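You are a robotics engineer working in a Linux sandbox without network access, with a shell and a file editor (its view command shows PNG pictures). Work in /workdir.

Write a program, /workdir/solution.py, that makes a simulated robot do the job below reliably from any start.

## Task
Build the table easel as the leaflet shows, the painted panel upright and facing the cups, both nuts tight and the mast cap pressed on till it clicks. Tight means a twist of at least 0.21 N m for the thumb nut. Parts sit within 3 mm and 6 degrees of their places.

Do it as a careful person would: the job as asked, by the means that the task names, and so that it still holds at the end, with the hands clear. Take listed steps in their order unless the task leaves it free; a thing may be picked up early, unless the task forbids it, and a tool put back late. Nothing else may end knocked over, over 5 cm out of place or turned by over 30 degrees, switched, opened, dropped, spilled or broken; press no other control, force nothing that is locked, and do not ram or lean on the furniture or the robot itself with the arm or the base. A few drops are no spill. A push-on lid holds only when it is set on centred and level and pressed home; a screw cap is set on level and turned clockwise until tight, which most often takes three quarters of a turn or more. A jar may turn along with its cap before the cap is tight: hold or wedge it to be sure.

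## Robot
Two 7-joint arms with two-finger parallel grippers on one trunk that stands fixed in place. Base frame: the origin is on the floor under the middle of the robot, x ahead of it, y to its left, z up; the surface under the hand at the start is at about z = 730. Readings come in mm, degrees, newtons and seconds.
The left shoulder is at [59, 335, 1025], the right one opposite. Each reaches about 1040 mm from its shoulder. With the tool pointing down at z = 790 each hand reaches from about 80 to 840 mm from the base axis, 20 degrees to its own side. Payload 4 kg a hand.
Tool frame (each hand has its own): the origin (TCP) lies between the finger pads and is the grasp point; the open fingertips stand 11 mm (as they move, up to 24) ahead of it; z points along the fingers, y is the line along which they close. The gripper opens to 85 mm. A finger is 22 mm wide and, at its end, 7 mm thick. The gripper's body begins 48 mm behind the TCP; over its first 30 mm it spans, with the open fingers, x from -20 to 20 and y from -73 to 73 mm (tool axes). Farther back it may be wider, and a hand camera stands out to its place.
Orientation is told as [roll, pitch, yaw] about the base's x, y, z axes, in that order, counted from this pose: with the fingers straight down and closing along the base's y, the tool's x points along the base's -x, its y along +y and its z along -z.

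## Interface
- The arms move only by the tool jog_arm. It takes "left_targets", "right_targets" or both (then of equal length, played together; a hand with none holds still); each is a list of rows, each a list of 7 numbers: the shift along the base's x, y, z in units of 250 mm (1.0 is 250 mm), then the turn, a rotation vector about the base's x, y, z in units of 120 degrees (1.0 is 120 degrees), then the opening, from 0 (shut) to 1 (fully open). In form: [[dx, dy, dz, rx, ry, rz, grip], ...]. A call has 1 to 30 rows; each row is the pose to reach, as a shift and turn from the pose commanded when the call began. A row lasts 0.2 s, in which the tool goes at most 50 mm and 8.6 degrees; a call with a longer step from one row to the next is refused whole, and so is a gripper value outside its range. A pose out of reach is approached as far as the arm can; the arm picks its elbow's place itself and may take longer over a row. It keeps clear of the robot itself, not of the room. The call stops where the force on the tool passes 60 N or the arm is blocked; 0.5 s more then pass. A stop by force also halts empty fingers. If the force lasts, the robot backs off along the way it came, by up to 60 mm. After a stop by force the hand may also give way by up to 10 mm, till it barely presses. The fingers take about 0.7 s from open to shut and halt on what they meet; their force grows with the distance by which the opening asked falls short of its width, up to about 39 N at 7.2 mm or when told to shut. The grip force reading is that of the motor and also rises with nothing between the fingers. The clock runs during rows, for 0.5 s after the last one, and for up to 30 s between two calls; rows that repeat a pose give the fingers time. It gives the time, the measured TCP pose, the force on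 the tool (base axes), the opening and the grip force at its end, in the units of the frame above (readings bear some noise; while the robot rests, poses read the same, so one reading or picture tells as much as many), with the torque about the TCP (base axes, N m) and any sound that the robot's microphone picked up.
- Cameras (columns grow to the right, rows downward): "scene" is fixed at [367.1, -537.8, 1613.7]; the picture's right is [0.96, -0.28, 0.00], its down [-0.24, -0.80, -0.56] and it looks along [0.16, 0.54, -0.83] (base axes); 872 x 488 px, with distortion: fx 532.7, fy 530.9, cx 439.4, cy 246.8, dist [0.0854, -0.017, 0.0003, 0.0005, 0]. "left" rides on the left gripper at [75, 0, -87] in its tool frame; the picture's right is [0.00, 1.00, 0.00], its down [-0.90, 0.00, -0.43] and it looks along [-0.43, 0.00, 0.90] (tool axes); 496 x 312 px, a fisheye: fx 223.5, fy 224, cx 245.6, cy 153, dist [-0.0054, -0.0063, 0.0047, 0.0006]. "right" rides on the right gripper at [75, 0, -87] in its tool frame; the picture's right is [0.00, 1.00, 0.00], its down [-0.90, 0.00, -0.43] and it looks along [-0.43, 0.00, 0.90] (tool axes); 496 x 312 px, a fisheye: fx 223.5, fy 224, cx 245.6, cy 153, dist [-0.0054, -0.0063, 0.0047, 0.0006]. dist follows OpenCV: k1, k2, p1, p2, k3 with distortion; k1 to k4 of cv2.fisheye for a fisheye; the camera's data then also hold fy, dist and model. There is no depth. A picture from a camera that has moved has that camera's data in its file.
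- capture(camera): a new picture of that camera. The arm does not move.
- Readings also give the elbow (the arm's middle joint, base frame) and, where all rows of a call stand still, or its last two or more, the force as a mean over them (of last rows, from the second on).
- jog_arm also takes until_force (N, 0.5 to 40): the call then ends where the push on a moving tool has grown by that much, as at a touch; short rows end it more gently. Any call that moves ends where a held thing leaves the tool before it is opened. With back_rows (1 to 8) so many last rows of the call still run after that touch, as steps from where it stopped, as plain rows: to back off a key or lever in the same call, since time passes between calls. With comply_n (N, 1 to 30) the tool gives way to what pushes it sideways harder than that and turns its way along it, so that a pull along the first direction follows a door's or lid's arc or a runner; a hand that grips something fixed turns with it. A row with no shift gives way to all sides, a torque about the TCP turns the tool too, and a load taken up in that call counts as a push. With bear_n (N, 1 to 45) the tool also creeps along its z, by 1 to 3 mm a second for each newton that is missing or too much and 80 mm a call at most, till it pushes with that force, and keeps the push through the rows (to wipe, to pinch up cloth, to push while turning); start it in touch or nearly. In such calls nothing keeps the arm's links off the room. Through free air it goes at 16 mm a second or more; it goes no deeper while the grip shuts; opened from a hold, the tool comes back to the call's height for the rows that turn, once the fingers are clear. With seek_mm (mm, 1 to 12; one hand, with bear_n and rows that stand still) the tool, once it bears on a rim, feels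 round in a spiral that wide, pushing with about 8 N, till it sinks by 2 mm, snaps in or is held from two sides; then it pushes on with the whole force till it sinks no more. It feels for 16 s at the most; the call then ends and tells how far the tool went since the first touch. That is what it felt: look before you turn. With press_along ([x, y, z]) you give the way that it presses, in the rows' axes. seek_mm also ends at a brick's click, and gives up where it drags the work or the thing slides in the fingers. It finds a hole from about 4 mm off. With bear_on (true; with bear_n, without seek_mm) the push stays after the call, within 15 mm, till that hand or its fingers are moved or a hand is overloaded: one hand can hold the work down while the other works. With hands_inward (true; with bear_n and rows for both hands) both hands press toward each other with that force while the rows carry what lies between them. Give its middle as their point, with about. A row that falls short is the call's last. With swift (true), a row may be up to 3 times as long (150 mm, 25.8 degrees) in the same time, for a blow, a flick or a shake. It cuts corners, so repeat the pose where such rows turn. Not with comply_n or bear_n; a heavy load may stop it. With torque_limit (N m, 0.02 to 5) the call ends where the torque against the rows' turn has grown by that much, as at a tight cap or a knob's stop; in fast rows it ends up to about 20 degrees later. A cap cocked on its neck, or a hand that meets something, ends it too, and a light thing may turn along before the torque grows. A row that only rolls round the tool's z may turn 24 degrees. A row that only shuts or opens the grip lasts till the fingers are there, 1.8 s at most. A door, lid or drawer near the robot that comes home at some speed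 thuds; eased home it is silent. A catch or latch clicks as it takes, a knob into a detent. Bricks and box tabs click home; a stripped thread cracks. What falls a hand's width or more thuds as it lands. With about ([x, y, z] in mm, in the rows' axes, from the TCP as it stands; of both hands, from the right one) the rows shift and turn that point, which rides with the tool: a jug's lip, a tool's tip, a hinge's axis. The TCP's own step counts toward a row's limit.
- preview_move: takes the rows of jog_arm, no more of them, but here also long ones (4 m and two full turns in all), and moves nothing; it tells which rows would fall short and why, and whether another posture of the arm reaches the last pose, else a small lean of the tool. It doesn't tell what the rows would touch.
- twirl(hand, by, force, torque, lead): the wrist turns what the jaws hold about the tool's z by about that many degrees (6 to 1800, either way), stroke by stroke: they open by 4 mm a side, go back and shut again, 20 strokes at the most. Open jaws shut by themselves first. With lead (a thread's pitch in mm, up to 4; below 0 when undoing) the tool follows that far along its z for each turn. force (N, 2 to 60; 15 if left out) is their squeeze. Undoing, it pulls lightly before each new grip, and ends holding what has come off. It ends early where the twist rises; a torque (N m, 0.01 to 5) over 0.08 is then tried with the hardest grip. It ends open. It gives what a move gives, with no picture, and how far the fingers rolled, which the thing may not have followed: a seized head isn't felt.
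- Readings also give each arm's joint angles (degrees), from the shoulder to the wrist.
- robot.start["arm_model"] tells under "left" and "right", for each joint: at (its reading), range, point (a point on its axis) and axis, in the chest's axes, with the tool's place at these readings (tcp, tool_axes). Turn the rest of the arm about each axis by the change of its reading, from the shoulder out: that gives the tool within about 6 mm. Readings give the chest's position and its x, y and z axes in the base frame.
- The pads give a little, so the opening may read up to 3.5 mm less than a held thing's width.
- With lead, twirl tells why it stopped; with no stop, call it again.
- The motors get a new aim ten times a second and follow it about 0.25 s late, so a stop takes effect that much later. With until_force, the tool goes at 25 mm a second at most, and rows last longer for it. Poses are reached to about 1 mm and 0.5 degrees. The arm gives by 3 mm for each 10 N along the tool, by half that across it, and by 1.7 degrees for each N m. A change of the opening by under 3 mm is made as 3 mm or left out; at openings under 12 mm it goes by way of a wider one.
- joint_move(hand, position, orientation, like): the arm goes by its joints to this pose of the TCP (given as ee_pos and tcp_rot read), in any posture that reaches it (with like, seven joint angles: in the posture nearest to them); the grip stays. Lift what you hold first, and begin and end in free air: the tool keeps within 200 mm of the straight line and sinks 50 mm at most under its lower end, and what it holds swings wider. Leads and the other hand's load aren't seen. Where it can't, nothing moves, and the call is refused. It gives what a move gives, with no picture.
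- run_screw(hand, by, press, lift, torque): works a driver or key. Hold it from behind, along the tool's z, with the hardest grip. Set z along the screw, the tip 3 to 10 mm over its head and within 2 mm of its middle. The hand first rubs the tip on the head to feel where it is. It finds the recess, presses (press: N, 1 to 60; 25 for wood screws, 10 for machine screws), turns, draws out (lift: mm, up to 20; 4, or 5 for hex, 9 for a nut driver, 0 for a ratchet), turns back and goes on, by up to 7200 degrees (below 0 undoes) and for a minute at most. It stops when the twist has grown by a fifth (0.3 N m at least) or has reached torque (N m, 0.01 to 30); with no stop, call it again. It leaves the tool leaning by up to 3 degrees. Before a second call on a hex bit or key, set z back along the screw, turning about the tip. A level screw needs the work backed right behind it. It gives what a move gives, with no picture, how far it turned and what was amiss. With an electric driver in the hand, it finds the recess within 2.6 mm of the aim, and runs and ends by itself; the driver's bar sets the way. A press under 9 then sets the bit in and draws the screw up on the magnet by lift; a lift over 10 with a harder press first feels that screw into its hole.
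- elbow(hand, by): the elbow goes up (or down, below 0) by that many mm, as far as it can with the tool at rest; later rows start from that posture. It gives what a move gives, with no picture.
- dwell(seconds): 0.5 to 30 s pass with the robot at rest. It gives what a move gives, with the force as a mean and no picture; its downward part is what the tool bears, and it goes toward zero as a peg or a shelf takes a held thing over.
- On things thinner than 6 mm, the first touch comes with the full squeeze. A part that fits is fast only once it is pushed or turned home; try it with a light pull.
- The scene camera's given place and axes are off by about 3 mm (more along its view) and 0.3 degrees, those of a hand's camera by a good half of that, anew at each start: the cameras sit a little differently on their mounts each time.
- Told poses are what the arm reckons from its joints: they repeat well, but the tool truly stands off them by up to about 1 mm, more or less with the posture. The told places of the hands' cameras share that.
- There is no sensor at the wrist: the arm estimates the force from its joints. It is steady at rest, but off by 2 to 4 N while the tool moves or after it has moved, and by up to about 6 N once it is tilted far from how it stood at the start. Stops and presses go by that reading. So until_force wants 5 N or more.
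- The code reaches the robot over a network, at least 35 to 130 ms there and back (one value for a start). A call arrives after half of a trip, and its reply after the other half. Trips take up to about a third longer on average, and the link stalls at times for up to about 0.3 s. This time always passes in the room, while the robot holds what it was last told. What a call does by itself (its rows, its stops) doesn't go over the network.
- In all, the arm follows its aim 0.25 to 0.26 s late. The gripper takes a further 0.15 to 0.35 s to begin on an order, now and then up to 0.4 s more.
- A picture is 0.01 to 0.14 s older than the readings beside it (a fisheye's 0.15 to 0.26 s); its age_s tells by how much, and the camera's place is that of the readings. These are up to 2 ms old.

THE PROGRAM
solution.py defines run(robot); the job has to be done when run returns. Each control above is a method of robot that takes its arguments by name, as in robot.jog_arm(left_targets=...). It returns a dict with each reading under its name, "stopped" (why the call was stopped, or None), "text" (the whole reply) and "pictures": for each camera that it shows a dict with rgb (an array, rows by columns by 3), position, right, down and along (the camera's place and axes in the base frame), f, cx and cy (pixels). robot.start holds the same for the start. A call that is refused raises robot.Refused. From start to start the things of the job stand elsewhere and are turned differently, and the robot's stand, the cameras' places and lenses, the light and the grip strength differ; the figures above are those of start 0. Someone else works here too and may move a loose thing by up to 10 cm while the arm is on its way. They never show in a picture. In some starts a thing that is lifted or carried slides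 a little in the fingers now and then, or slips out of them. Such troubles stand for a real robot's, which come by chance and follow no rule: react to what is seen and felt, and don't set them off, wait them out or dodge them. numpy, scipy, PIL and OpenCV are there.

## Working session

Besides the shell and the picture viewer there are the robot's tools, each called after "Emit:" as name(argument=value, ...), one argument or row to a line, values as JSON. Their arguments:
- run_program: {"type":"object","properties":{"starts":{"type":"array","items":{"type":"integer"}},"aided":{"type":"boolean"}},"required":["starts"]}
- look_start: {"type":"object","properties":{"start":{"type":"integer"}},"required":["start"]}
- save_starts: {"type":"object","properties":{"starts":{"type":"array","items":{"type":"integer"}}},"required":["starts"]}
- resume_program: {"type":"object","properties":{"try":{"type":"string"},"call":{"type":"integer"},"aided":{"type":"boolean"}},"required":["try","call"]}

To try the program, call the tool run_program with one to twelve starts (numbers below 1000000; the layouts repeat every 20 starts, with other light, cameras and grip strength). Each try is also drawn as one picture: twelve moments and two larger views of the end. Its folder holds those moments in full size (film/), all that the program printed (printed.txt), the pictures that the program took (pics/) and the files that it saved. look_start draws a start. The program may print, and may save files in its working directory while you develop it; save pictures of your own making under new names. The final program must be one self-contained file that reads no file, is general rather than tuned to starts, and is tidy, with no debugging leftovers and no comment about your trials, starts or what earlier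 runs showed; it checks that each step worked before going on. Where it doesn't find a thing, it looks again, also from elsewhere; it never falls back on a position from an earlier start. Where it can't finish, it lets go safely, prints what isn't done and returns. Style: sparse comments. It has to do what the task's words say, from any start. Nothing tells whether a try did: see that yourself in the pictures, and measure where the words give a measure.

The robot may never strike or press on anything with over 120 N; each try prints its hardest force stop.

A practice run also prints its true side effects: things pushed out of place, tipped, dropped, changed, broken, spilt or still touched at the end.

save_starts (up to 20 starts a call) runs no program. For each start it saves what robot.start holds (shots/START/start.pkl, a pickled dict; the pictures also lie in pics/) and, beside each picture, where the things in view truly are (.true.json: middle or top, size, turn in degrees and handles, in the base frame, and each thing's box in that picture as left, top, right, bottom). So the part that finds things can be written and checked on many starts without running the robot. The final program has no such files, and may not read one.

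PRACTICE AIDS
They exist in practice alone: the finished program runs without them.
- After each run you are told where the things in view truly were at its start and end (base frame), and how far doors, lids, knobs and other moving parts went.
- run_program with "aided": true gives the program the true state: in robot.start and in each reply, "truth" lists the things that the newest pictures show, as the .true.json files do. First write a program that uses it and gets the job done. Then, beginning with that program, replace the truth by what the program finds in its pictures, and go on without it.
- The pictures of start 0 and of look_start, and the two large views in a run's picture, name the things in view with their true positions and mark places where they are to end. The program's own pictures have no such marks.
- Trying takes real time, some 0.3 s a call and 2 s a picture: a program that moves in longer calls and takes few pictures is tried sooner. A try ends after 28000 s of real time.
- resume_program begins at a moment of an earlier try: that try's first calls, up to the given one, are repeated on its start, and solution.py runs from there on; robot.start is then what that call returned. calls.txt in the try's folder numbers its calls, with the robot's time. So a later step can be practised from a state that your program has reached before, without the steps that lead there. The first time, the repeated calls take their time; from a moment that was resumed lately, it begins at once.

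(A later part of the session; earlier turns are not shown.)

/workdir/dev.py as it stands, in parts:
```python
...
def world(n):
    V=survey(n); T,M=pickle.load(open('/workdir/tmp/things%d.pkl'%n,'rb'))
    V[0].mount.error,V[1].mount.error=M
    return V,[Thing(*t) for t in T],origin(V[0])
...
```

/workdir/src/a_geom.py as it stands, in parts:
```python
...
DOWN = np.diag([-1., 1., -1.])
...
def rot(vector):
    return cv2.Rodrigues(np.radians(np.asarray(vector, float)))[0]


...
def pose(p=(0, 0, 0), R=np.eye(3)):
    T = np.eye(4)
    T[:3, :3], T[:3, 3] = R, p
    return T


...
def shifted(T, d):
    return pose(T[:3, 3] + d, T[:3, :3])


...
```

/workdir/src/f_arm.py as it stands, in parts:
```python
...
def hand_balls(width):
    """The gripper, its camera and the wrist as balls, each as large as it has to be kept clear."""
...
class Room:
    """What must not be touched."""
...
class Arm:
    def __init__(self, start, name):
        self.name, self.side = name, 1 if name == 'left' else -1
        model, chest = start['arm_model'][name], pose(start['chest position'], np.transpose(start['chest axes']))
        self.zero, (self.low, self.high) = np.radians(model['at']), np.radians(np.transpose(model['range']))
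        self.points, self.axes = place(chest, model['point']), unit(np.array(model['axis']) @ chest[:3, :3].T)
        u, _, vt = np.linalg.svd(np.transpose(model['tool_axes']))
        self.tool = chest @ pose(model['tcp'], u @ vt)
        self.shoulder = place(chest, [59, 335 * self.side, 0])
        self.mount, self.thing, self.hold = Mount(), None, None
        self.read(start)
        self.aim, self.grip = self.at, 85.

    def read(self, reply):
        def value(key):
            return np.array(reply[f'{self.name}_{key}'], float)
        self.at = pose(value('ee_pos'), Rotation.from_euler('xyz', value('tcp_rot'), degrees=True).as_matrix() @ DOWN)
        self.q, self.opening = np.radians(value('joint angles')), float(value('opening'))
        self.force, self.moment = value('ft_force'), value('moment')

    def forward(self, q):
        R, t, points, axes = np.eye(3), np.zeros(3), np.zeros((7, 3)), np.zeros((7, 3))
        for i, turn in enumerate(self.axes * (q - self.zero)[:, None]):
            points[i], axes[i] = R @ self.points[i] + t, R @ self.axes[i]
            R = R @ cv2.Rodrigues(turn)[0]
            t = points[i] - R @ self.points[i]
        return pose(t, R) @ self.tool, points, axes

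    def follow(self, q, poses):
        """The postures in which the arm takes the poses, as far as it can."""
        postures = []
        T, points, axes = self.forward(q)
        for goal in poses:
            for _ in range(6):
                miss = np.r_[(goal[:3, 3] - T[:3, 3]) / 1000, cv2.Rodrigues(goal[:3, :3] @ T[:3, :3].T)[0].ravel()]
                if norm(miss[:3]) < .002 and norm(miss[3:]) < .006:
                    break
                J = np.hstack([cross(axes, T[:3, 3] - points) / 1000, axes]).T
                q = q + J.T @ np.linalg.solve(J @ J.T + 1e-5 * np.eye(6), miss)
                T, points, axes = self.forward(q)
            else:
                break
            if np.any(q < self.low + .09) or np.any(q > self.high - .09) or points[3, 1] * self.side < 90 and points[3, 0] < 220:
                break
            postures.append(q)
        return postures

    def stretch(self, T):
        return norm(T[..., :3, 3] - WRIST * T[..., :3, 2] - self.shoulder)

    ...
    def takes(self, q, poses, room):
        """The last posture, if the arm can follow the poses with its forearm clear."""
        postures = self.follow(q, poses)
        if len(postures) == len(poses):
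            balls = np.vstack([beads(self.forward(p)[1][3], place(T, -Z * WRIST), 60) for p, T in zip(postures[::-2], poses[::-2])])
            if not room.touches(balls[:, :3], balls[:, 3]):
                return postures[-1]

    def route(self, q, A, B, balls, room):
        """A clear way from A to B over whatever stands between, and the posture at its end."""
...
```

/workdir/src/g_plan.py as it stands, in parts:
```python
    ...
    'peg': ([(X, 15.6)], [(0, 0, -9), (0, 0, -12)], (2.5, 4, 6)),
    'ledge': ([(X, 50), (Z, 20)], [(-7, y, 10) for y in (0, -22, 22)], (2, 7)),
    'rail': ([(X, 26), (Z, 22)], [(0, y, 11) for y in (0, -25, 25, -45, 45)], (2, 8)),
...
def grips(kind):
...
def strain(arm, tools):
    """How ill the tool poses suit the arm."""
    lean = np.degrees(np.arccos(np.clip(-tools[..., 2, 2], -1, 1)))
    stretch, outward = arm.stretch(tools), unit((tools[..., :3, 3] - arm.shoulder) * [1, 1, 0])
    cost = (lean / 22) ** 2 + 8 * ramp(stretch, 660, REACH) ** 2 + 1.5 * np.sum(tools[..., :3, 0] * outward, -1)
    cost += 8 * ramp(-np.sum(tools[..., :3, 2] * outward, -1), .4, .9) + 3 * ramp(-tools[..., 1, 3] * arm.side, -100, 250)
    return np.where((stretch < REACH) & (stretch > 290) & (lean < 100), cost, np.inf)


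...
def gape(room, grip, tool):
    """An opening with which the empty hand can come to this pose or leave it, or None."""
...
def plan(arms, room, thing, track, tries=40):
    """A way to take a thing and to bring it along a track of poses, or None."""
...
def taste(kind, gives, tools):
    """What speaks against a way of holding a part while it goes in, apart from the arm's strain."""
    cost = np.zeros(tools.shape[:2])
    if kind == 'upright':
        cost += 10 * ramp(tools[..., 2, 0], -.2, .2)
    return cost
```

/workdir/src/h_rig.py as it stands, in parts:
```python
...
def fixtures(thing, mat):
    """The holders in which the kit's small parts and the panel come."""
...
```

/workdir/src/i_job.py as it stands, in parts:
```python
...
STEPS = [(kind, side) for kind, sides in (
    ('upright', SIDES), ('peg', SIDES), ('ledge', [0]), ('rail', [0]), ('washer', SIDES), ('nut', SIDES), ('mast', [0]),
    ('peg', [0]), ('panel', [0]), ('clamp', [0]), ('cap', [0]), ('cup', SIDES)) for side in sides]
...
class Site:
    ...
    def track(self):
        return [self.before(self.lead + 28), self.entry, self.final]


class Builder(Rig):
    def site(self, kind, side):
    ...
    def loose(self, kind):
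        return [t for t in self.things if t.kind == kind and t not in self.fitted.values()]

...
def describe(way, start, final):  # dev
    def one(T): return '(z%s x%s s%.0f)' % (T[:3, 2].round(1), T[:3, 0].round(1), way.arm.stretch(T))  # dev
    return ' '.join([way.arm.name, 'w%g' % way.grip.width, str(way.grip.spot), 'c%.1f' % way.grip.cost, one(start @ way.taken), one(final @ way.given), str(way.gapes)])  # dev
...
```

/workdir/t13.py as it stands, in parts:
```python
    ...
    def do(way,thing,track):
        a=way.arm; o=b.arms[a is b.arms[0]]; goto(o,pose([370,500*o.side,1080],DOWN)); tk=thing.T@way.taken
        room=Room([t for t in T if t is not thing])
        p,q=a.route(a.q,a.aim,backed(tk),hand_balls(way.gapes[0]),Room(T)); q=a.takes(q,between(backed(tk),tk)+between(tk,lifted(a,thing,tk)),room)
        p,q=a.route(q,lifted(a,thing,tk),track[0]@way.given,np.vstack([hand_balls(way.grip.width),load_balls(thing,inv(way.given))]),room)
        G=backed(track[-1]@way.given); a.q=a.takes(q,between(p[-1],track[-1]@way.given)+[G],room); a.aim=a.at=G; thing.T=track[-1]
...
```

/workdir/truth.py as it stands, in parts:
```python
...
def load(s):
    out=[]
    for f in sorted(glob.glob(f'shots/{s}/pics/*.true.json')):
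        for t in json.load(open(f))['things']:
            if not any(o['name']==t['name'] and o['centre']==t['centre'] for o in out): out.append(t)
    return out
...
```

```bash
cd /workdir && grep -n -i -A14 "def ledge" runs/010_start6/solution.py runs/009_start1/solution.py | cut -c1-230 | head -50; for d in runs/009* runs/010* runs/011*; do echo $d; grep -h -i "ledge" $d/log.txt $d/printed.txt 2>/dev/null| cut -c1-200 | head -8; done
```

```text
runs/009_start1
ledge t 115.7 [423.0, 78.3, 763.0] [0.0, 0.4, 89.3] F [-3.3, -1.9, 6.9] M [0.46, 0.03, -0.05] op 49.9 27.9
   [('easel upright', [610.0, -35.0, 850.0], -90.0, 0), ('easel upright', [700.0, 145.0, 797.0], -90.0, 76), ('grooved ledge', [602.0, 55.0, 931.0], -91.0, 0)]
   [('easel upright', [610.0, -35.0, 850.0], -90.0, 0), ('easel upright', [700.0, 145.0, 797.0], -90.0, 76), ('grooved ledge', [602.0, 57.0, 918.0], -91.0, 8)]
   [('easel upright', [611.0, -30.0, 850.0], -90.0, 3), ('easel upright', [700.0, 145.0, 797.0], -90.0, 76), ('dark peg', [550.0, 136.0, 775.0], -72.0, 82), ('dark peg', [608.0, -33.0, 800.0], -90.0, 
   [('easel upright', [610.0, -31.0, 850.0], -90.0, 3), ('easel upright', [700.0, 145.0, 797.0], -90.0, 76), ('dark peg', [550.0, 136.0, 775.0], -72.0, 82), ('dark peg', [607.0, -33.0, 800.0], -89.0, 
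runs/009_start15
runs/010_start12
runs/010_start5
runs/010_start6
ledge t 82.0 [374.6, 77.5, 765.1] [0.3, -0.2, 89.8] F [-0.2, -1.0, -0.3] M [0.04, -0.19, -0.1] op 49.9 38.6
   [('easel upright', [560.0, -35.0, 850.0], -91.0, 0), ('easel upright', [560.0, 145.0, 850.0], -90.0, 0), ('grooved ledge', [552.0, 55.0, 934.0], -90.0, 0)]
   [('easel upright', [560.0, -35.0, 850.0], -91.0, 0), ('easel upright', [560.0, 145.0, 850.0], -90.0, 0), ('grooved ledge', [553.0, 54.0, 929.0], -90.0, 0)]
   [('easel upright', [561.0, -35.0, 850.0], -90.0, 1), ('easel upright', [564.0, 147.0, 851.0], -90.0, 3), ('dark peg', [560.0, 147.0, 800.0], -91.0, 88), ('dark peg', [558.0, -34.0, 800.0], -91.0, 8
   [('easel upright', [560.0, -34.0, 850.0], -90.0, 0), ('easel upright', [562.0, 148.0, 850.0], -89.0, 2), ('dark peg', [559.0, 147.0, 800.0], -90.0, 89), ('dark peg', [558.0, -34.0, 800.0], -91.0, 9
   [('grooved ledge', [528.0, 225.0, 922.0], -80.0, 11), ('painted panel', [541.0, 49.0, 892.0], -90.0, 4), ('panel clamp', [373.0, 497.0, 743.0], -25.0, 25)]
   [('grooved ledge', [532.0, 216.0, 818.0], -80.0, 1), ('painted panel', [633.0, 27.0, 744.0], -101.0, 90), ('panel clamp', [373.0, 497.0, 743.0], -25.0, 25)]
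runs/011_start12
runs/011_start25
runs/011_start5
runs/011_start6
```

```bash
cd /workdir && sed -n '/^ledge t/,+16p' runs/010_start6/log.txt runs/010_start6/printed.txt 2>/dev/null | cut -c1-220; ls runs/010_start6 runs/010_start6/pics | head -70
```

```text
ledge t 82.0 [374.6, 77.5, 765.1] [0.3, -0.2, 89.8] F [-0.2, -1.0, -0.3] M [0.04, -0.19, -0.1] op 49.9 38.6
pic 0
pic 1
pic 2
   [('easel upright', [560.0, -35.0, 850.0], -91.0, 0), ('easel upright', [560.0, 145.0, 850.0], -90.0, 0), ('grooved ledge', [552.0, 55.0, 934.0], -90.0, 0)]
STOP ow 4 (left hand): the force on the tool changed by as much
in t 88.4 [552.9, 76.6, 936.6] [0.2, 0.1, 89.9] F [0.2, -0.8, -1.0] M [-0.08, 0.01, -0.1] op 49.9 38.4
pic 3
   [('easel upright', [560.0, -35.0, 850.0], -91.0, 0), ('easel upright', [560.0, 145.0, 850.0], -90.0, 0), ('grooved ledge', [553.0, 54.0, 929.0], -90.0, 0)]
STOP ow 3 (left hand): the force on the tool passed its limit a
SHORT of [553.  77. 840.] [561.7  73.1 894.3]
low t 89.9 [561.7, 73.1, 894.3] [-2.2, 0.9, 90.2] F [-1.1, 0.0, -2.3] M [-0.14, -0.13, -0.04] op 59.2 28.0 stops so far: 1, the hardest at 74 N
STOP ow 4 (left hand): the force on the tool changed by as much
in t 91.3 [560.9, 73.9, 890.4] [-2.5, 1.1, 90.2] F [-1.0, 0.1, -0.1] M [-0.09, -0.22, -0.09] op 59.2 28.0 stops so far: 1, the hardest at 74 N
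pic 4
   [('easel upright', [561.0, -35.0, 850.0], -90.0, 1), ('easel upright', [564.0, 147.0, 851.0], -90.0, 3), ('dark peg', [560.0, 147.0, 800.0], -91.0, 88), ('dark peg', [558.0, -34.0, 800.0], -91.0, 89), ('dark peg', [43
pic 5
runs/010_start6:
calls.txt
film
film.png
log.txt
pics
pics.pkl
printed.txt
solution.py

runs/010_start6/pics:
000_left.json
000_left.png
000_right.json
000_right.png
000_scene.json
000_scene.png
058_left.json
058_left.png
062_left.json
062_left.png
064_left.json
064_left.png
066_left.json
066_left.png
070_left.json
070_left.png
073_left.json
073_left.png
077_right.json
077_right.png
081_right.json
081_right.png
083_right.json
083_right.png
085_right.json
085_right.png
088_right.json
088_right.png
091_right.json
091_right.png
099_right.json
099_right.png
100_scene.json
100_scene.png
```

```bash
cd /workdir && python -c "
import cv2,numpy as np
a=[cv2.resize(cv2.imread('runs/010_start6/pics/%s_left.png'%k),None,fx=1.6,fy=1.6,interpolation=cv2.INTER_CUBIC) for k in ('062','066')]
cv2.imwrite('tmp/a.png',np.hstack(a))"
```

```text
(no output)
```

View /workdir/tmp/a.png

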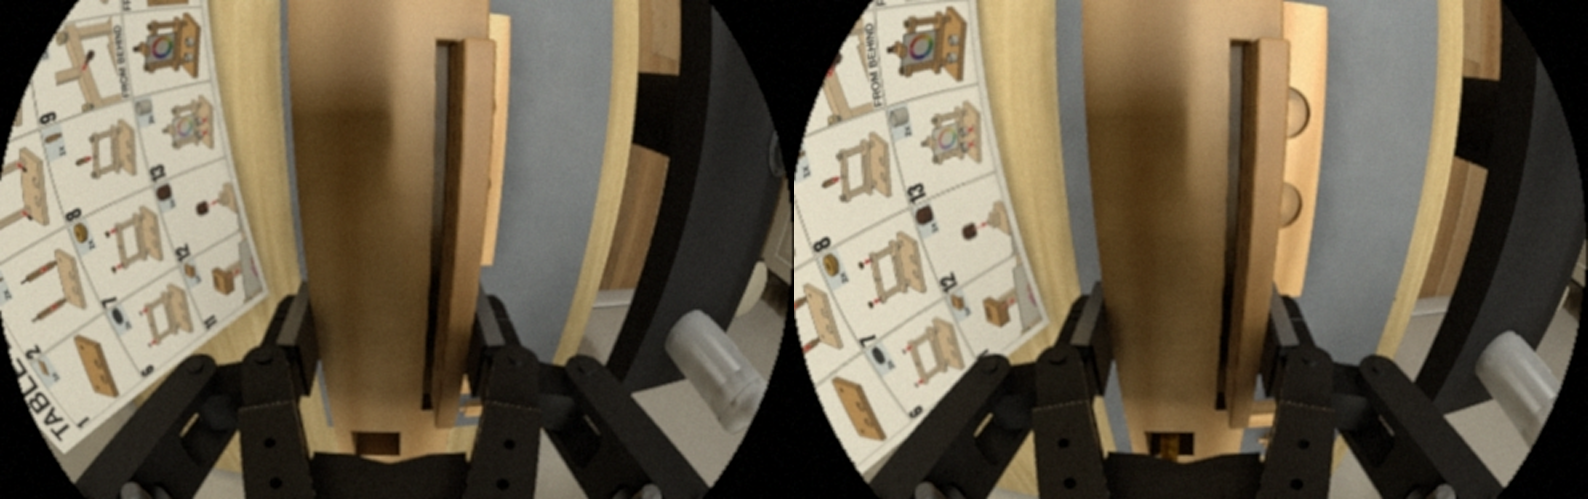

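```bash
cd /workdir && grep -n "def run" -A22 runs/011_start5/solution.py | cut -c1-220; sed -n 1,200p runs/005_start1/printed.txt | cut -c1-260 | tail -22
```

```text
125:def run(robot):
126-    b = Bot(robot); T=robot.start['truth']
127-    get=lambda n:[t for t in T if n in t['name']]
128-    O=np.array(min(get('upright'),key=lambda t:t['centre'][1])['centre'])-[552,240,752]
129-    x=robot.start['left_ee_pos'][0]; R9=Rz(90)@R0
130-    b.move('right', [450,-300,1050],R0)
131-    if abs(x-433.2)<.3:
132-        h='left'; P=np.array(get('clamp')[0]['centre'])
133-        for d,R in (([-20,0,70],R0),([-60,0,40],Ry(-30)@R0),([0,50,50],Rx(-45)@R0),([20,0,70],Ry(20)@R0)):
134-            b.move(h,P+d,R); b.rel(h,[0,0,0]); b.cap(h)
135-        pick(b,h,P+[0,0,22],R0,56); show(b,h,85); put(b,h,P+[0,0,22],R0,56)
136-        b.move(h,[420,400,900],Ry(20)@R0,g=40); b.rel(h,[0,0,0]); c=b.cap(h)
137-        im=c['rgb'].astype(int); m=((im[...,0]<140)&(im[...,0]>im[...,2]+22)&(im[...,0]>1.35*im[...,1])).astype(np.uint8); m[190:]=0
138-        vv,uu=np.mgrid[:312,:496]; W=onplane(c,np.stack([uu,vv],-1),750); m[(W[...,0]<300)|(W[...,1]>600)|(W[...,1]<250)]=0
139-        m=cv2.morphologyEx(m,cv2.MORPH_OPEN,np.ones((7,7))); n,l,st,ce=cv2.connectedComponentsWithStats(m)
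140-        if n>1:
141-            k=1+np.argmax(st[1:,4]); P=onplane(c,ce[k],755); log('cap',P,st[k])
142-            for d,R in (([0,0,50],R0),([-25,0,35],Ry(-30)@R0)):
143-                b.move(h,P+d,R); b.rel(h,[0,0,0]); b.cap(h)
144-            pick(b,h,P+[0,0,17],R0,44); show(b,h,85)
145-    elif abs(x-482.6)<.3:
146-        h='left'; P=O+[425,55,765]; pick(b,h,P,R9,70)
147-        b.move(h,P+[0,0,200]); b.move(h,[430,100,960],R0); show(b,h,120,70); b.move(h,[400,55,960],R9); put(b,h,P,R9,70); b.move(h,[450,300,1000],R0)
    ["left joints allow a turn about the tool's z of: [340.0, -70.0]"]
{'stopped': None, 'text': 'left hand would fall short: row 1 (row 1: joint 4 at its end (1 is at the shoulder); short by 194.0 mm and 0.0 degrees; no clear posture reaches the last pose from here)', 'left hand would fall short': 'row 1 (row 1: joint 4 at its e
left hand would fall short: row 2, 3 (row 2: joint 7 at its end (1 is at the shoulder); short by 0.0 mm and 39.0 degrees; another posture of the arm reaches the last pose)
t: 62.5
left_ee_pos: [500.3, 300.2, 1000.0]
left_tcp_rot: [-0.2, -0.2, 0.2]
left_ft_force: [1.5, -1.8, 1.6]
left_moment: [0.19, 0.1, 0.02]
left_opening: 85.0
left_grasp_force: 0.0
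left_joint angles: [-13.5, 22.3, -24.4, 89.6, 9.4, 69.9, 167.2]
left_elbow: [211.1, 372.2, 1415.0]
right_ee_pos: [349.8, -450.2, 1080.5]
right_tcp_rot: [0.0, -0.1, 0.0]
right_ft_force: [-0.6, 0.7, -0.7]
right_moment: [0.0, -0.14, 0.0]
right_opening: 85.0
right_grasp_force: 0.1
right_joint angles: [-93.7, 22.3, -95.8, 98.1, 22.2, 84.6, 175.3]
right_elbow: [38.0, -482.0, 1417.1]
chest position: [-0.1, -0.1, 1024.8]
chest axes: [[1.0, 0.0, 0.0], [0.0, 1.0, 0.0], [0.0, 0.0, 1.0]]
```

```bash
cd /workdir && python - <<'E'
import re
def sub(f,a,b,n=1):
    s=open(f).read(); assert s.count(a)>=1,(f,a); open(f,'w').write(s.replace(a,b) if n==0 else s.replace(a,b,n))
f='src/f_arm.py'
sub(f,'''            for _ in range(6):
''','''            for _ in range(12):
''')
sub(f,'''                q = q + J.T @ np.linalg.solve(J @ J.T + 1e-5 * np.eye(6), miss)
''','''                for _ in range(2):
                    step = J.T @ np.linalg.solve(J @ J.T + 1e-4 * np.eye(6), miss)
                    free = (q + step > self.low) & (q + step < self.high)
                    if free.all():
                        break
                    J = J * free
                q = q + step * min(1, .4 / np.abs(step).max())
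''')
sub(f,'''            if np.any(q < self.low + .09) or np.any(q > self.high - .09) or points[3, 1] * self.side < 90 and points[3, 0] < 220:
                break
''','''            if points[3, 1] * self.side < 0 or points[3, 0] < 0:
                break
''')
sub(f,'''        if len(postures) == len(poses):
''','''        if len(postures) == len(poses) and self.slack(postures[-1]) > 4:
''')
sub(f,'''    def stretch(self, T):
''','''    def slack(self, q):
        return np.degrees(np.minimum(q - self.low, self.high - q).min())

    def stretch(self, T):
''')
sub(f,'''        self.aim, self.grip = self.at, 85.
''','''        self.aim, self.grip = self.at, 85.
        self.rest = pose([370, 490 * self.side, 1100], rot(Z * 70 * self.side) @ DOWN)
        self.home = self.follow(np.radians([-35, 20, -30, 95, 10, 70, 120]), [self.rest] * 4)[-1]
''')
f='src/g_plan.py'
sub(f,"[(-7, y, 10) for y in (0, -22, 22)], (2, 7)),","[(-7, y, 10) for y in (0, -23, 23)], (-2, 1, 7)),")
sub(f,"(stretch > 290) & (lean < 100)","(stretch > 290) & (lean < 100) & (tools[..., 1, 3] * arm.side > -260)")
sub(f,"    if kind == 'upright':\n","    if kind in ('upright', 'mast'):\n")
E
cat > t14.py <<'E'
from dev import *
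class R: pass
n=1
V,T,O=world(n); r=R(); r.start=pickle.load(open('shots/%d/start.pkl'%n,'rb')); b=Builder(r)
for a in b.arms: print(np.degrees(a.home),a.forward(a.home)[1][3], np.degrees(a.route(a.q,a.aim,a.rest,hand_balls(40),Room([]))[1]))
E
python t14.py; sed -i 's/pose(\[370,500\*o.side,1080\],DOWN)/o.rest/g' t13.py; python t13.py 1
```

```text
[-52.25   6.27 -27.72  90.82   3.    83.68 134.27] [  81.29  367.67 1443.29] [-49.55   6.18 -24.89  90.63   2.62  83.76 134.53]
[-52.15   6.37 -27.8   90.6    2.98  83.77 134.14] [  82.05 -368.25 1443.27] [-70.26   8.6  -49.64  90.4    6.54  84.02 130.26]
('upright', -1)  left w20 [ 0.  0. 80.] c6.3 (z[-0.5  0.  -0.9] x[-0.9 -0.   0.5] s664) (z[ 0.9 -0.  -0.5] x[-0.5  0.  -0.9] s456) (34, 34) 0.2s [ -9.  31. -43.  84.  22.  74. 144.]
('upright', 1)  left w20 [ 0.  0. 80.] c6.3 (z[-0.5  0.  -0.9] x[-0.9 -0.   0.5] s658) (z[ 0.9 -0.  -0.5] x[-0.5  0.  -0.9] s327) (34, 34) 0.0s [ 63.  44.   6. 111. 104.  47.  27.]
('peg', -1)  right w15.6 [  0.   0. -12.] c14.8 (z[ 0.4  0.  -0.9] x[-0.9 -0.  -0.4] s365) (z[ 0.4  0.  -0.9] x[-0.9  0.  -0.4] s509) (29.6, 29.6) 0.2s [-70.   9. -50.  90.   7.  84. 130.]
('peg', 1)  right w15.6 [  0.   0. -12.] c14.8 (z[ 0.4  0.  -0.9] x[-0.9 -0.  -0.4] s339) (z[ 0.4  0.  -0.9] x[-0.9  0.  -0.4] s632) (29.6, 29.6) 0.1s [ 16.  42. -36.  95.  57.  46.  99.]
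('ledge', 0)  left w50 [ -7. -23.  10.] c9.8 (z[-0.  0. -1.] x[-0.  1.  0.] s483) (z[-0.  0. -1.] x[0. 1. 0.] s634) (64, 64) 0.4s [-12.   5.  17.  92.  -1.  84. 139.]
('rail', 0)  left w26 [ 0.  0. 11.] c5.3 (z[-0.  0. -1.] x[-1. -0.  0.] s485) (z[-0. -0. -1.] x[ 0.  1. -0.] s658) (40, 40) 0.4s [  39.   51.   24.   59.  -19.   74. -108.]
('washer', -1)  right w22 [0. 0. 2.] c31.6 (z[ 0.1  0.  -1. ] x[-1.  -0.3 -0.1] s370) (z[ 0.1  0.1 -1. ] x[-0.9 -0.5 -0.1] s633) (36, 36) 0.1s [-44.   6. -18.  91.   2.  84. 135.]
('washer', 1)  left w22 [0. 0. 2.] c31.6 (z[ 0.1 -0.  -1. ] x[-1.   0.3 -0.1] s601) (z[ 0.1 -0.  -1. ] x[-1.   0.3 -0.1] s593) (36, 36) 0.1s [-21.   5.   8.  92.  -1.  84. 138.]
('nut', -1)  right w27.2 [0.  0.  8.5] c13.6 (z[ 0.1  0.  -1. ] x[-1.  -0.3 -0.1] s412) (z[ 0.1  0.1 -1. ] x[-0.9 -0.5 -0.1] s638) (36.2, 41.2) 0.1s [-47.   6. -22.  91.   2.  84. 135.]
('nut', 1)  right w27.2 [0.  0.  8.5] c13.5 (z[ 0.2  0.2 -0.9] x[-0.2  1.   0.2] s348) (z[ 0.6 -0.  -0.8] x[-0.8  0.  -0.6] s625) (36.2, 41.2) 0.0s [ 21.  50. -25.  36.  19.  97. 103.]
('mast', 0)  left w22 [ 0.  0. 32.] c8.7 (z[-0.5  0.  -0.9] x[ 0.9  0.  -0.5] s587) (z[ 0.9 -0.  -0.5] x[ 0.5 -0.   0.9] s400) (36, 36) 1.5s [ 21.  39.   6.  53.  -4.  88. -87.]
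('peg', 0)  left w15.6 [  0.   0. -12.] c16.2 (z[-0.1 -0.3 -1. ] x[-1.   0.   0.1] s687) (z[-0.1 -0.5 -0.9] x[-1.   0.1  0.1] s657) (24.6, 29.6) 0.2s [  64.   23.   16.  121.  101.   37. -139.]
('panel', 0) R left w4 [  0.  36. 138.] c14.7 (z[ 0.1 -0.  -1. ] x[0. 1. 0.] s386) (z[-0.  0. -1.] x[0. 1. 0.] s636) (18, 18) 2.6s [-76.  47. -73. 107.  17.  59.  92.]
('clamp', 0)  left w52 [-12.   0.   6.] c7.6 (z[ 0.1 -0.  -1. ] x[ 0.4 -0.9  0.1] s556) (z[-0.  -0.3 -1. ] x[ 0.   1.  -0.3] s630) (66, 66) 0.2s [  13.   42.  -27.   53.   17.   88. -124.]
('cap', 0)  left w21 [0. 0. 7.] c18.3 (z[ 0.1 -0.1 -1. ] x[-1.   0.1 -0.1] s399) (z[ 0.1 -0.  -1. ] x[-1.   0.  -0.1] s653) (35, 35) 0.4s [   4.   40.  -31.   57.    6.   80. -119.]
('cup', -1)  right w38 [ 0.  0. 18.] c7.1 (z[ 0.2  0.1 -1. ] x[-0.8 -0.5 -0.3] s539) (z[ 0.2  0.1 -1. ] x[-0.8 -0.5 -0.3] s511) (52, 52) 0.8s [-22.   5.   6.  92.  -1.  84. 138.]
('cup', 1)  right w38 [ 0.  0. 18.] c7.1 (z[ 0.3  0.  -1. ] x[-1.   0.  -0.3] s414) (z[ 0.2 -0.1 -1. ] x[-0.9  0.3 -0.3] s598) (52, 52) 2.9s [  61.   41.   38.   96.  -38.   39. -157.]
1 nut-1:/0,300(0s) nut1:/0,300(0s) panel0:R(3s)
```

```bash
cd /workdir && sed -i 's/pose(\[370, 490 \* self.side, 1100\], rot(Z \* 70/pose([460, 510 * self.side, 1100], rot(Z * 60/' src/f_arm.py && cat > t14.py <<'E'
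from dev import *
class R: pass
n=1
V,T,O=world(n); r=R(); r.start=pickle.load(open('shots/%d/start.pkl'%n,'rb')); b=Builder(r); b.things=T; b.mat=T[0]; b.base=T[1]
for t in list(T): T+=fixtures(t,b.mat)
for a in b.arms: print(np.degrees(a.home),a.forward(a.home)[1][3]); a.q=a.home; a.aim=a.at=a.rest
for step in STEPS[:12]:
    th=b.loose(step[0])[0]; th.T=b.site(*step).final; b.fitted[step]=th
    if step[0]=='nut': th.T=shifted(th.T,-Z*7)
thing=b.loose('panel')[0]; print(thing.T); site=b.site('panel',0); room=Room([t for t in T if t is not thing])
for g in grips('panel'):
    if g.T[2,2]<-.9:
        print(g.spot,g.T[:3,2],g.T[:3,0],round(g.cost,1),gape(room,g,thing.T@g.T),gape(room,g,site.final@g.T),[(round(float(strain(a,thing.T@g.T)),1),round(float(strain(a,site.track[0]@g.T)),1)) for a in b.arms])
w=plan(b.arms,room,thing,site.track); print(w and describe(w,thing.T,site.final))
E
python t14.py
```

```text
[-43.8   19.76 -29.19  75.25   9.54  87.39 135.58] [ 156.03  430.85 1421.76]
[-43.87  19.72 -29.18  75.31   9.5   87.37 135.6 ] [ 156.04 -430.78 1421.91]
[[   1.     -0.     -0.06  653.  ]
 [   0.      1.      0.   -245.35]
 [   0.06   -0.      1.    742.64]
 [   0.      0.      0.      1.  ]]
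[  0. -46. 138.] [ 0.   -0.26 -0.97] [-0.   -0.97  0.26] 15.2 18 18 [(inf, 2.0), (0.4, inf)]
[  0. -46. 138.] [ 0. -0. -1.] [-0. -1.  0.] 15.3 18 18 [(inf, 3.3), (-0.1, 2.9)]
[  0. -46. 138.] [ 0.    0.26 -0.97] [-0.   -0.97 -0.26] 15.4 18 18 [(inf, inf), (0.4, 0.6)]
[  0. -46. 138.] [ 0.   -0.26 -0.97] [ 0.    0.97 -0.26] 15.3 18 18 [(inf, 0.5), (0.6, inf)]
[  0. -46. 138.] [ 0. -0. -1.] [ 0.  1. -0.] 15.4 18 18 [(inf, 1.8), (0.1, 4.6)]
[  0. -46. 138.] [ 0.    0.26 -0.97] [0.   0.97 0.26] 15.4 18 18 [(inf, inf), (0.5, 2.1)]
[  0. -46. 120.] [ 0.   -0.26 -0.97] [-0.   -0.97  0.26] 12.4 18 None [(inf, 2.0), (0.4, inf)]
[  0. -46. 120.] [ 0. -0. -1.] [-0. -1.  0.] 12.7 18 None [(inf, 2.6), (-0.1, 2.0)]
[  0. -46. 120.] [ 0.    0.26 -0.97] [-0.   -0.97 -0.26] 12.9 18 None [(inf, 9.4), (0.4, 0.6)]
[  0. -46. 120.] [ 0.   -0.26 -0.97] [ 0.    0.97 -0.26] 12.5 18 None [(inf, 0.5), (0.6, inf)]
[  0. -46. 120.] [ 0. -0. -1.] [ 0.  1. -0.] 12.7 18 None [(inf, 1.0), (0.1, 3.6)]
[  0. -46. 120.] [ 0.    0.26 -0.97] [0.   0.97 0.26] 12.9 18 None [(inf, 7.9), (0.5, 2.1)]
[  0. -36. 138.] [ 0.   -0.26 -0.97] [-0.   -0.97  0.26] 14.5 18 None [(inf, 1.9), (0.3, inf)]
[  0. -36. 138.] [ 0. -0. -1.] [-0. -1.  0.] 14.7 18 18 [(inf, 2.7), (-0.1, 3.8)]
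[  0. -36. 138.] [ 0.    0.26 -0.97] [-0.   -0.97 -0.26] 14.7 18 18 [(inf, 9.6), (0.4, 0.6)]
[  0. -36. 138.] [ 0.   -0.26 -0.97] [ 0.    0.97 -0.26] 14.6 18 None [(inf, 0.4), (0.7, inf)]
[  0. -36. 138.] [ 0. -0. -1.] [ 0.  1. -0.] 14.7 18 18 [(inf, 1.2), (0.2, 5.4)]
[  0. -36. 138.] [ 0.    0.26 -0.97] [0.   0.97 0.26] 14.7 18 18 [(inf, 8.1), (0.6, 2.2)]
[  0. -36. 120.] [ 0.   -0.26 -0.97] [-0.   -0.97  0.26] 11.7 18 None [(inf, 1.9), (0.3, inf)]
[  0. -36. 120.] [ 0. -0. -1.] [-0. -1.  0.] 11.9 18 None [(inf, 2.1), (-0.1, 2.7)]
[  0. -36. 120.] [ 0.    0.26 -0.97] [-0.   -0.97 -0.26] 12.1 18 None [(inf, 8.0), (0.4, 0.6)]
[  0. -36. 120.] [ 0.   -0.26 -0.97] [ 0.    0.97 -0.26] 11.8 18 None [(inf, 0.4), (0.7, inf)]
[  0. -36. 120.] [ 0. -0. -1.] [ 0.  1. -0.] 12.0 18 None [(inf, 0.6), (0.2, 4.3)]
[  0. -36. 120.] [ 0.    0.26 -0.97] [0.   0.97 0.26] 12.1 18 None [(inf, 6.5), (0.6, 2.2)]
[  0.  36. 138.] [ 0.   -0.26 -0.97] [-0.   -0.97  0.26] 14.7 18 18 [(inf, 1.1), (0.2, inf)]
[  0.  36. 138.] [ 0. -0. -1.] [-0. -1.  0.] 14.7 18 18 [(inf, 0.7), (-0.3, inf)]
[  0.  36. 138.] [ 0.    0.26 -0.97] [-0.   -0.97 -0.26] 14.6 18 None [(inf, 2.6), (0.2, 3.2)]
[  0.  36. 138.] [ 0.   -0.26 -0.97] [ 0.    0.97 -0.26] 14.7 18 18 [(inf, -0.1), (0.8, inf)]
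[  0.  36. 138.] [ 0. -0. -1.] [ 0.  1. -0.] 14.7 18 18 [(inf, -0.5), (0.3, inf)]
[  0.  36. 138.] [ 0.    0.26 -0.97] [0.   0.97 0.26] 14.5 18 None [(inf, 1.3), (0.7, 5.0)]
[  0.  36. 120.] [ 0.   -0.26 -0.97] [-0.   -0.97  0.26] 12.1 18 None [(inf, 1.1), (0.2, inf)]
[  0.  36. 120.] [ 0. -0. -1.] [-0. -1.  0.] 12.0 18 None [(inf, 0.7), (-0.3, inf)]
[  0.  36. 120.] [ 0.    0.26 -0.97] [-0.   -0.97 -0.26] 11.8 18 None [(inf, 1.9), (0.2, 2.4)]
[  0.  36. 120.] [ 0.   -0.26 -0.97] [ 0.    0.97 -0.26] 12.1 18 None [(inf, -0.1), (0.8, inf)]
[  0.  36. 120.] [ 0. -0. -1.] [ 0.  1. -0.] 11.9 18 None [(inf, -0.5), (0.3, inf)]
[  0.  36. 120.] [ 0.    0.26 -0.97] [0.   0.97 0.26] 11.7 18 None [(inf, 0.7), (0.7, 4.2)]
[  0.  46. 138.] [ 0.   -0.26 -0.97] [-0.   -0.97  0.26] 15.4 18 18 [(inf, 1.0), (0.1, inf)]
[  0.  46. 138.] [ 0. -0. -1.] [-0. -1.  0.] 15.4 18 18 [(inf, 0.6), (-0.3, inf)]
[  0.  46. 138.] [ 0.    0.26 -0.97] [-0.   -0.97 -0.26] 15.3 18 18 [(inf, 2.0), (0.2, 3.9)]
[  0.  46. 138.] [ 0.   -0.26 -0.97] [ 0.    0.97 -0.26] 15.4 18 18 [(inf, -0.1), (0.9, inf)]
[  0.  46. 138.] [ 0. -0. -1.] [ 0.  1. -0.] 15.3 18 18 [(inf, -0.6), (0.4, inf)]
[  0.  46. 138.] [ 0.    0.26 -0.97] [0.   0.97 0.26] 15.2 18 18 [(inf, 0.8), (0.8, 5.8)]
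[  0.  46. 120.] [ 0.   -0.26 -0.97] [-0.   -0.97  0.26] 12.9 18 None [(inf, 1.0), (0.1, inf)]
[  0.  46. 120.] [ 0. -0. -1.] [-0. -1.  0.] 12.7 18 None [(inf, 0.6), (-0.3, inf)]
[  0.  46. 120.] [ 0.    0.26 -0.97] [-0.   -0.97 -0.26] 12.5 18 None [(inf, 1.5), (0.2, 3.0)]
[  0.  46. 120.] [ 0.   -0.26 -0.97] [ 0.    0.97 -0.26] 12.9 18 None [(inf, -0.1), (0.9, inf)]
[  0.  46. 120.] [ 0. -0. -1.] [ 0.  1. -0.] 12.7 18 None [(inf, -0.6), (0.4, inf)]
[  0.  46. 120.] [ 0.    0.26 -0.97] [0.   0.97 0.26] 12.4 18 None [(inf, 0.3), (0.8, 4.8)]
None
```

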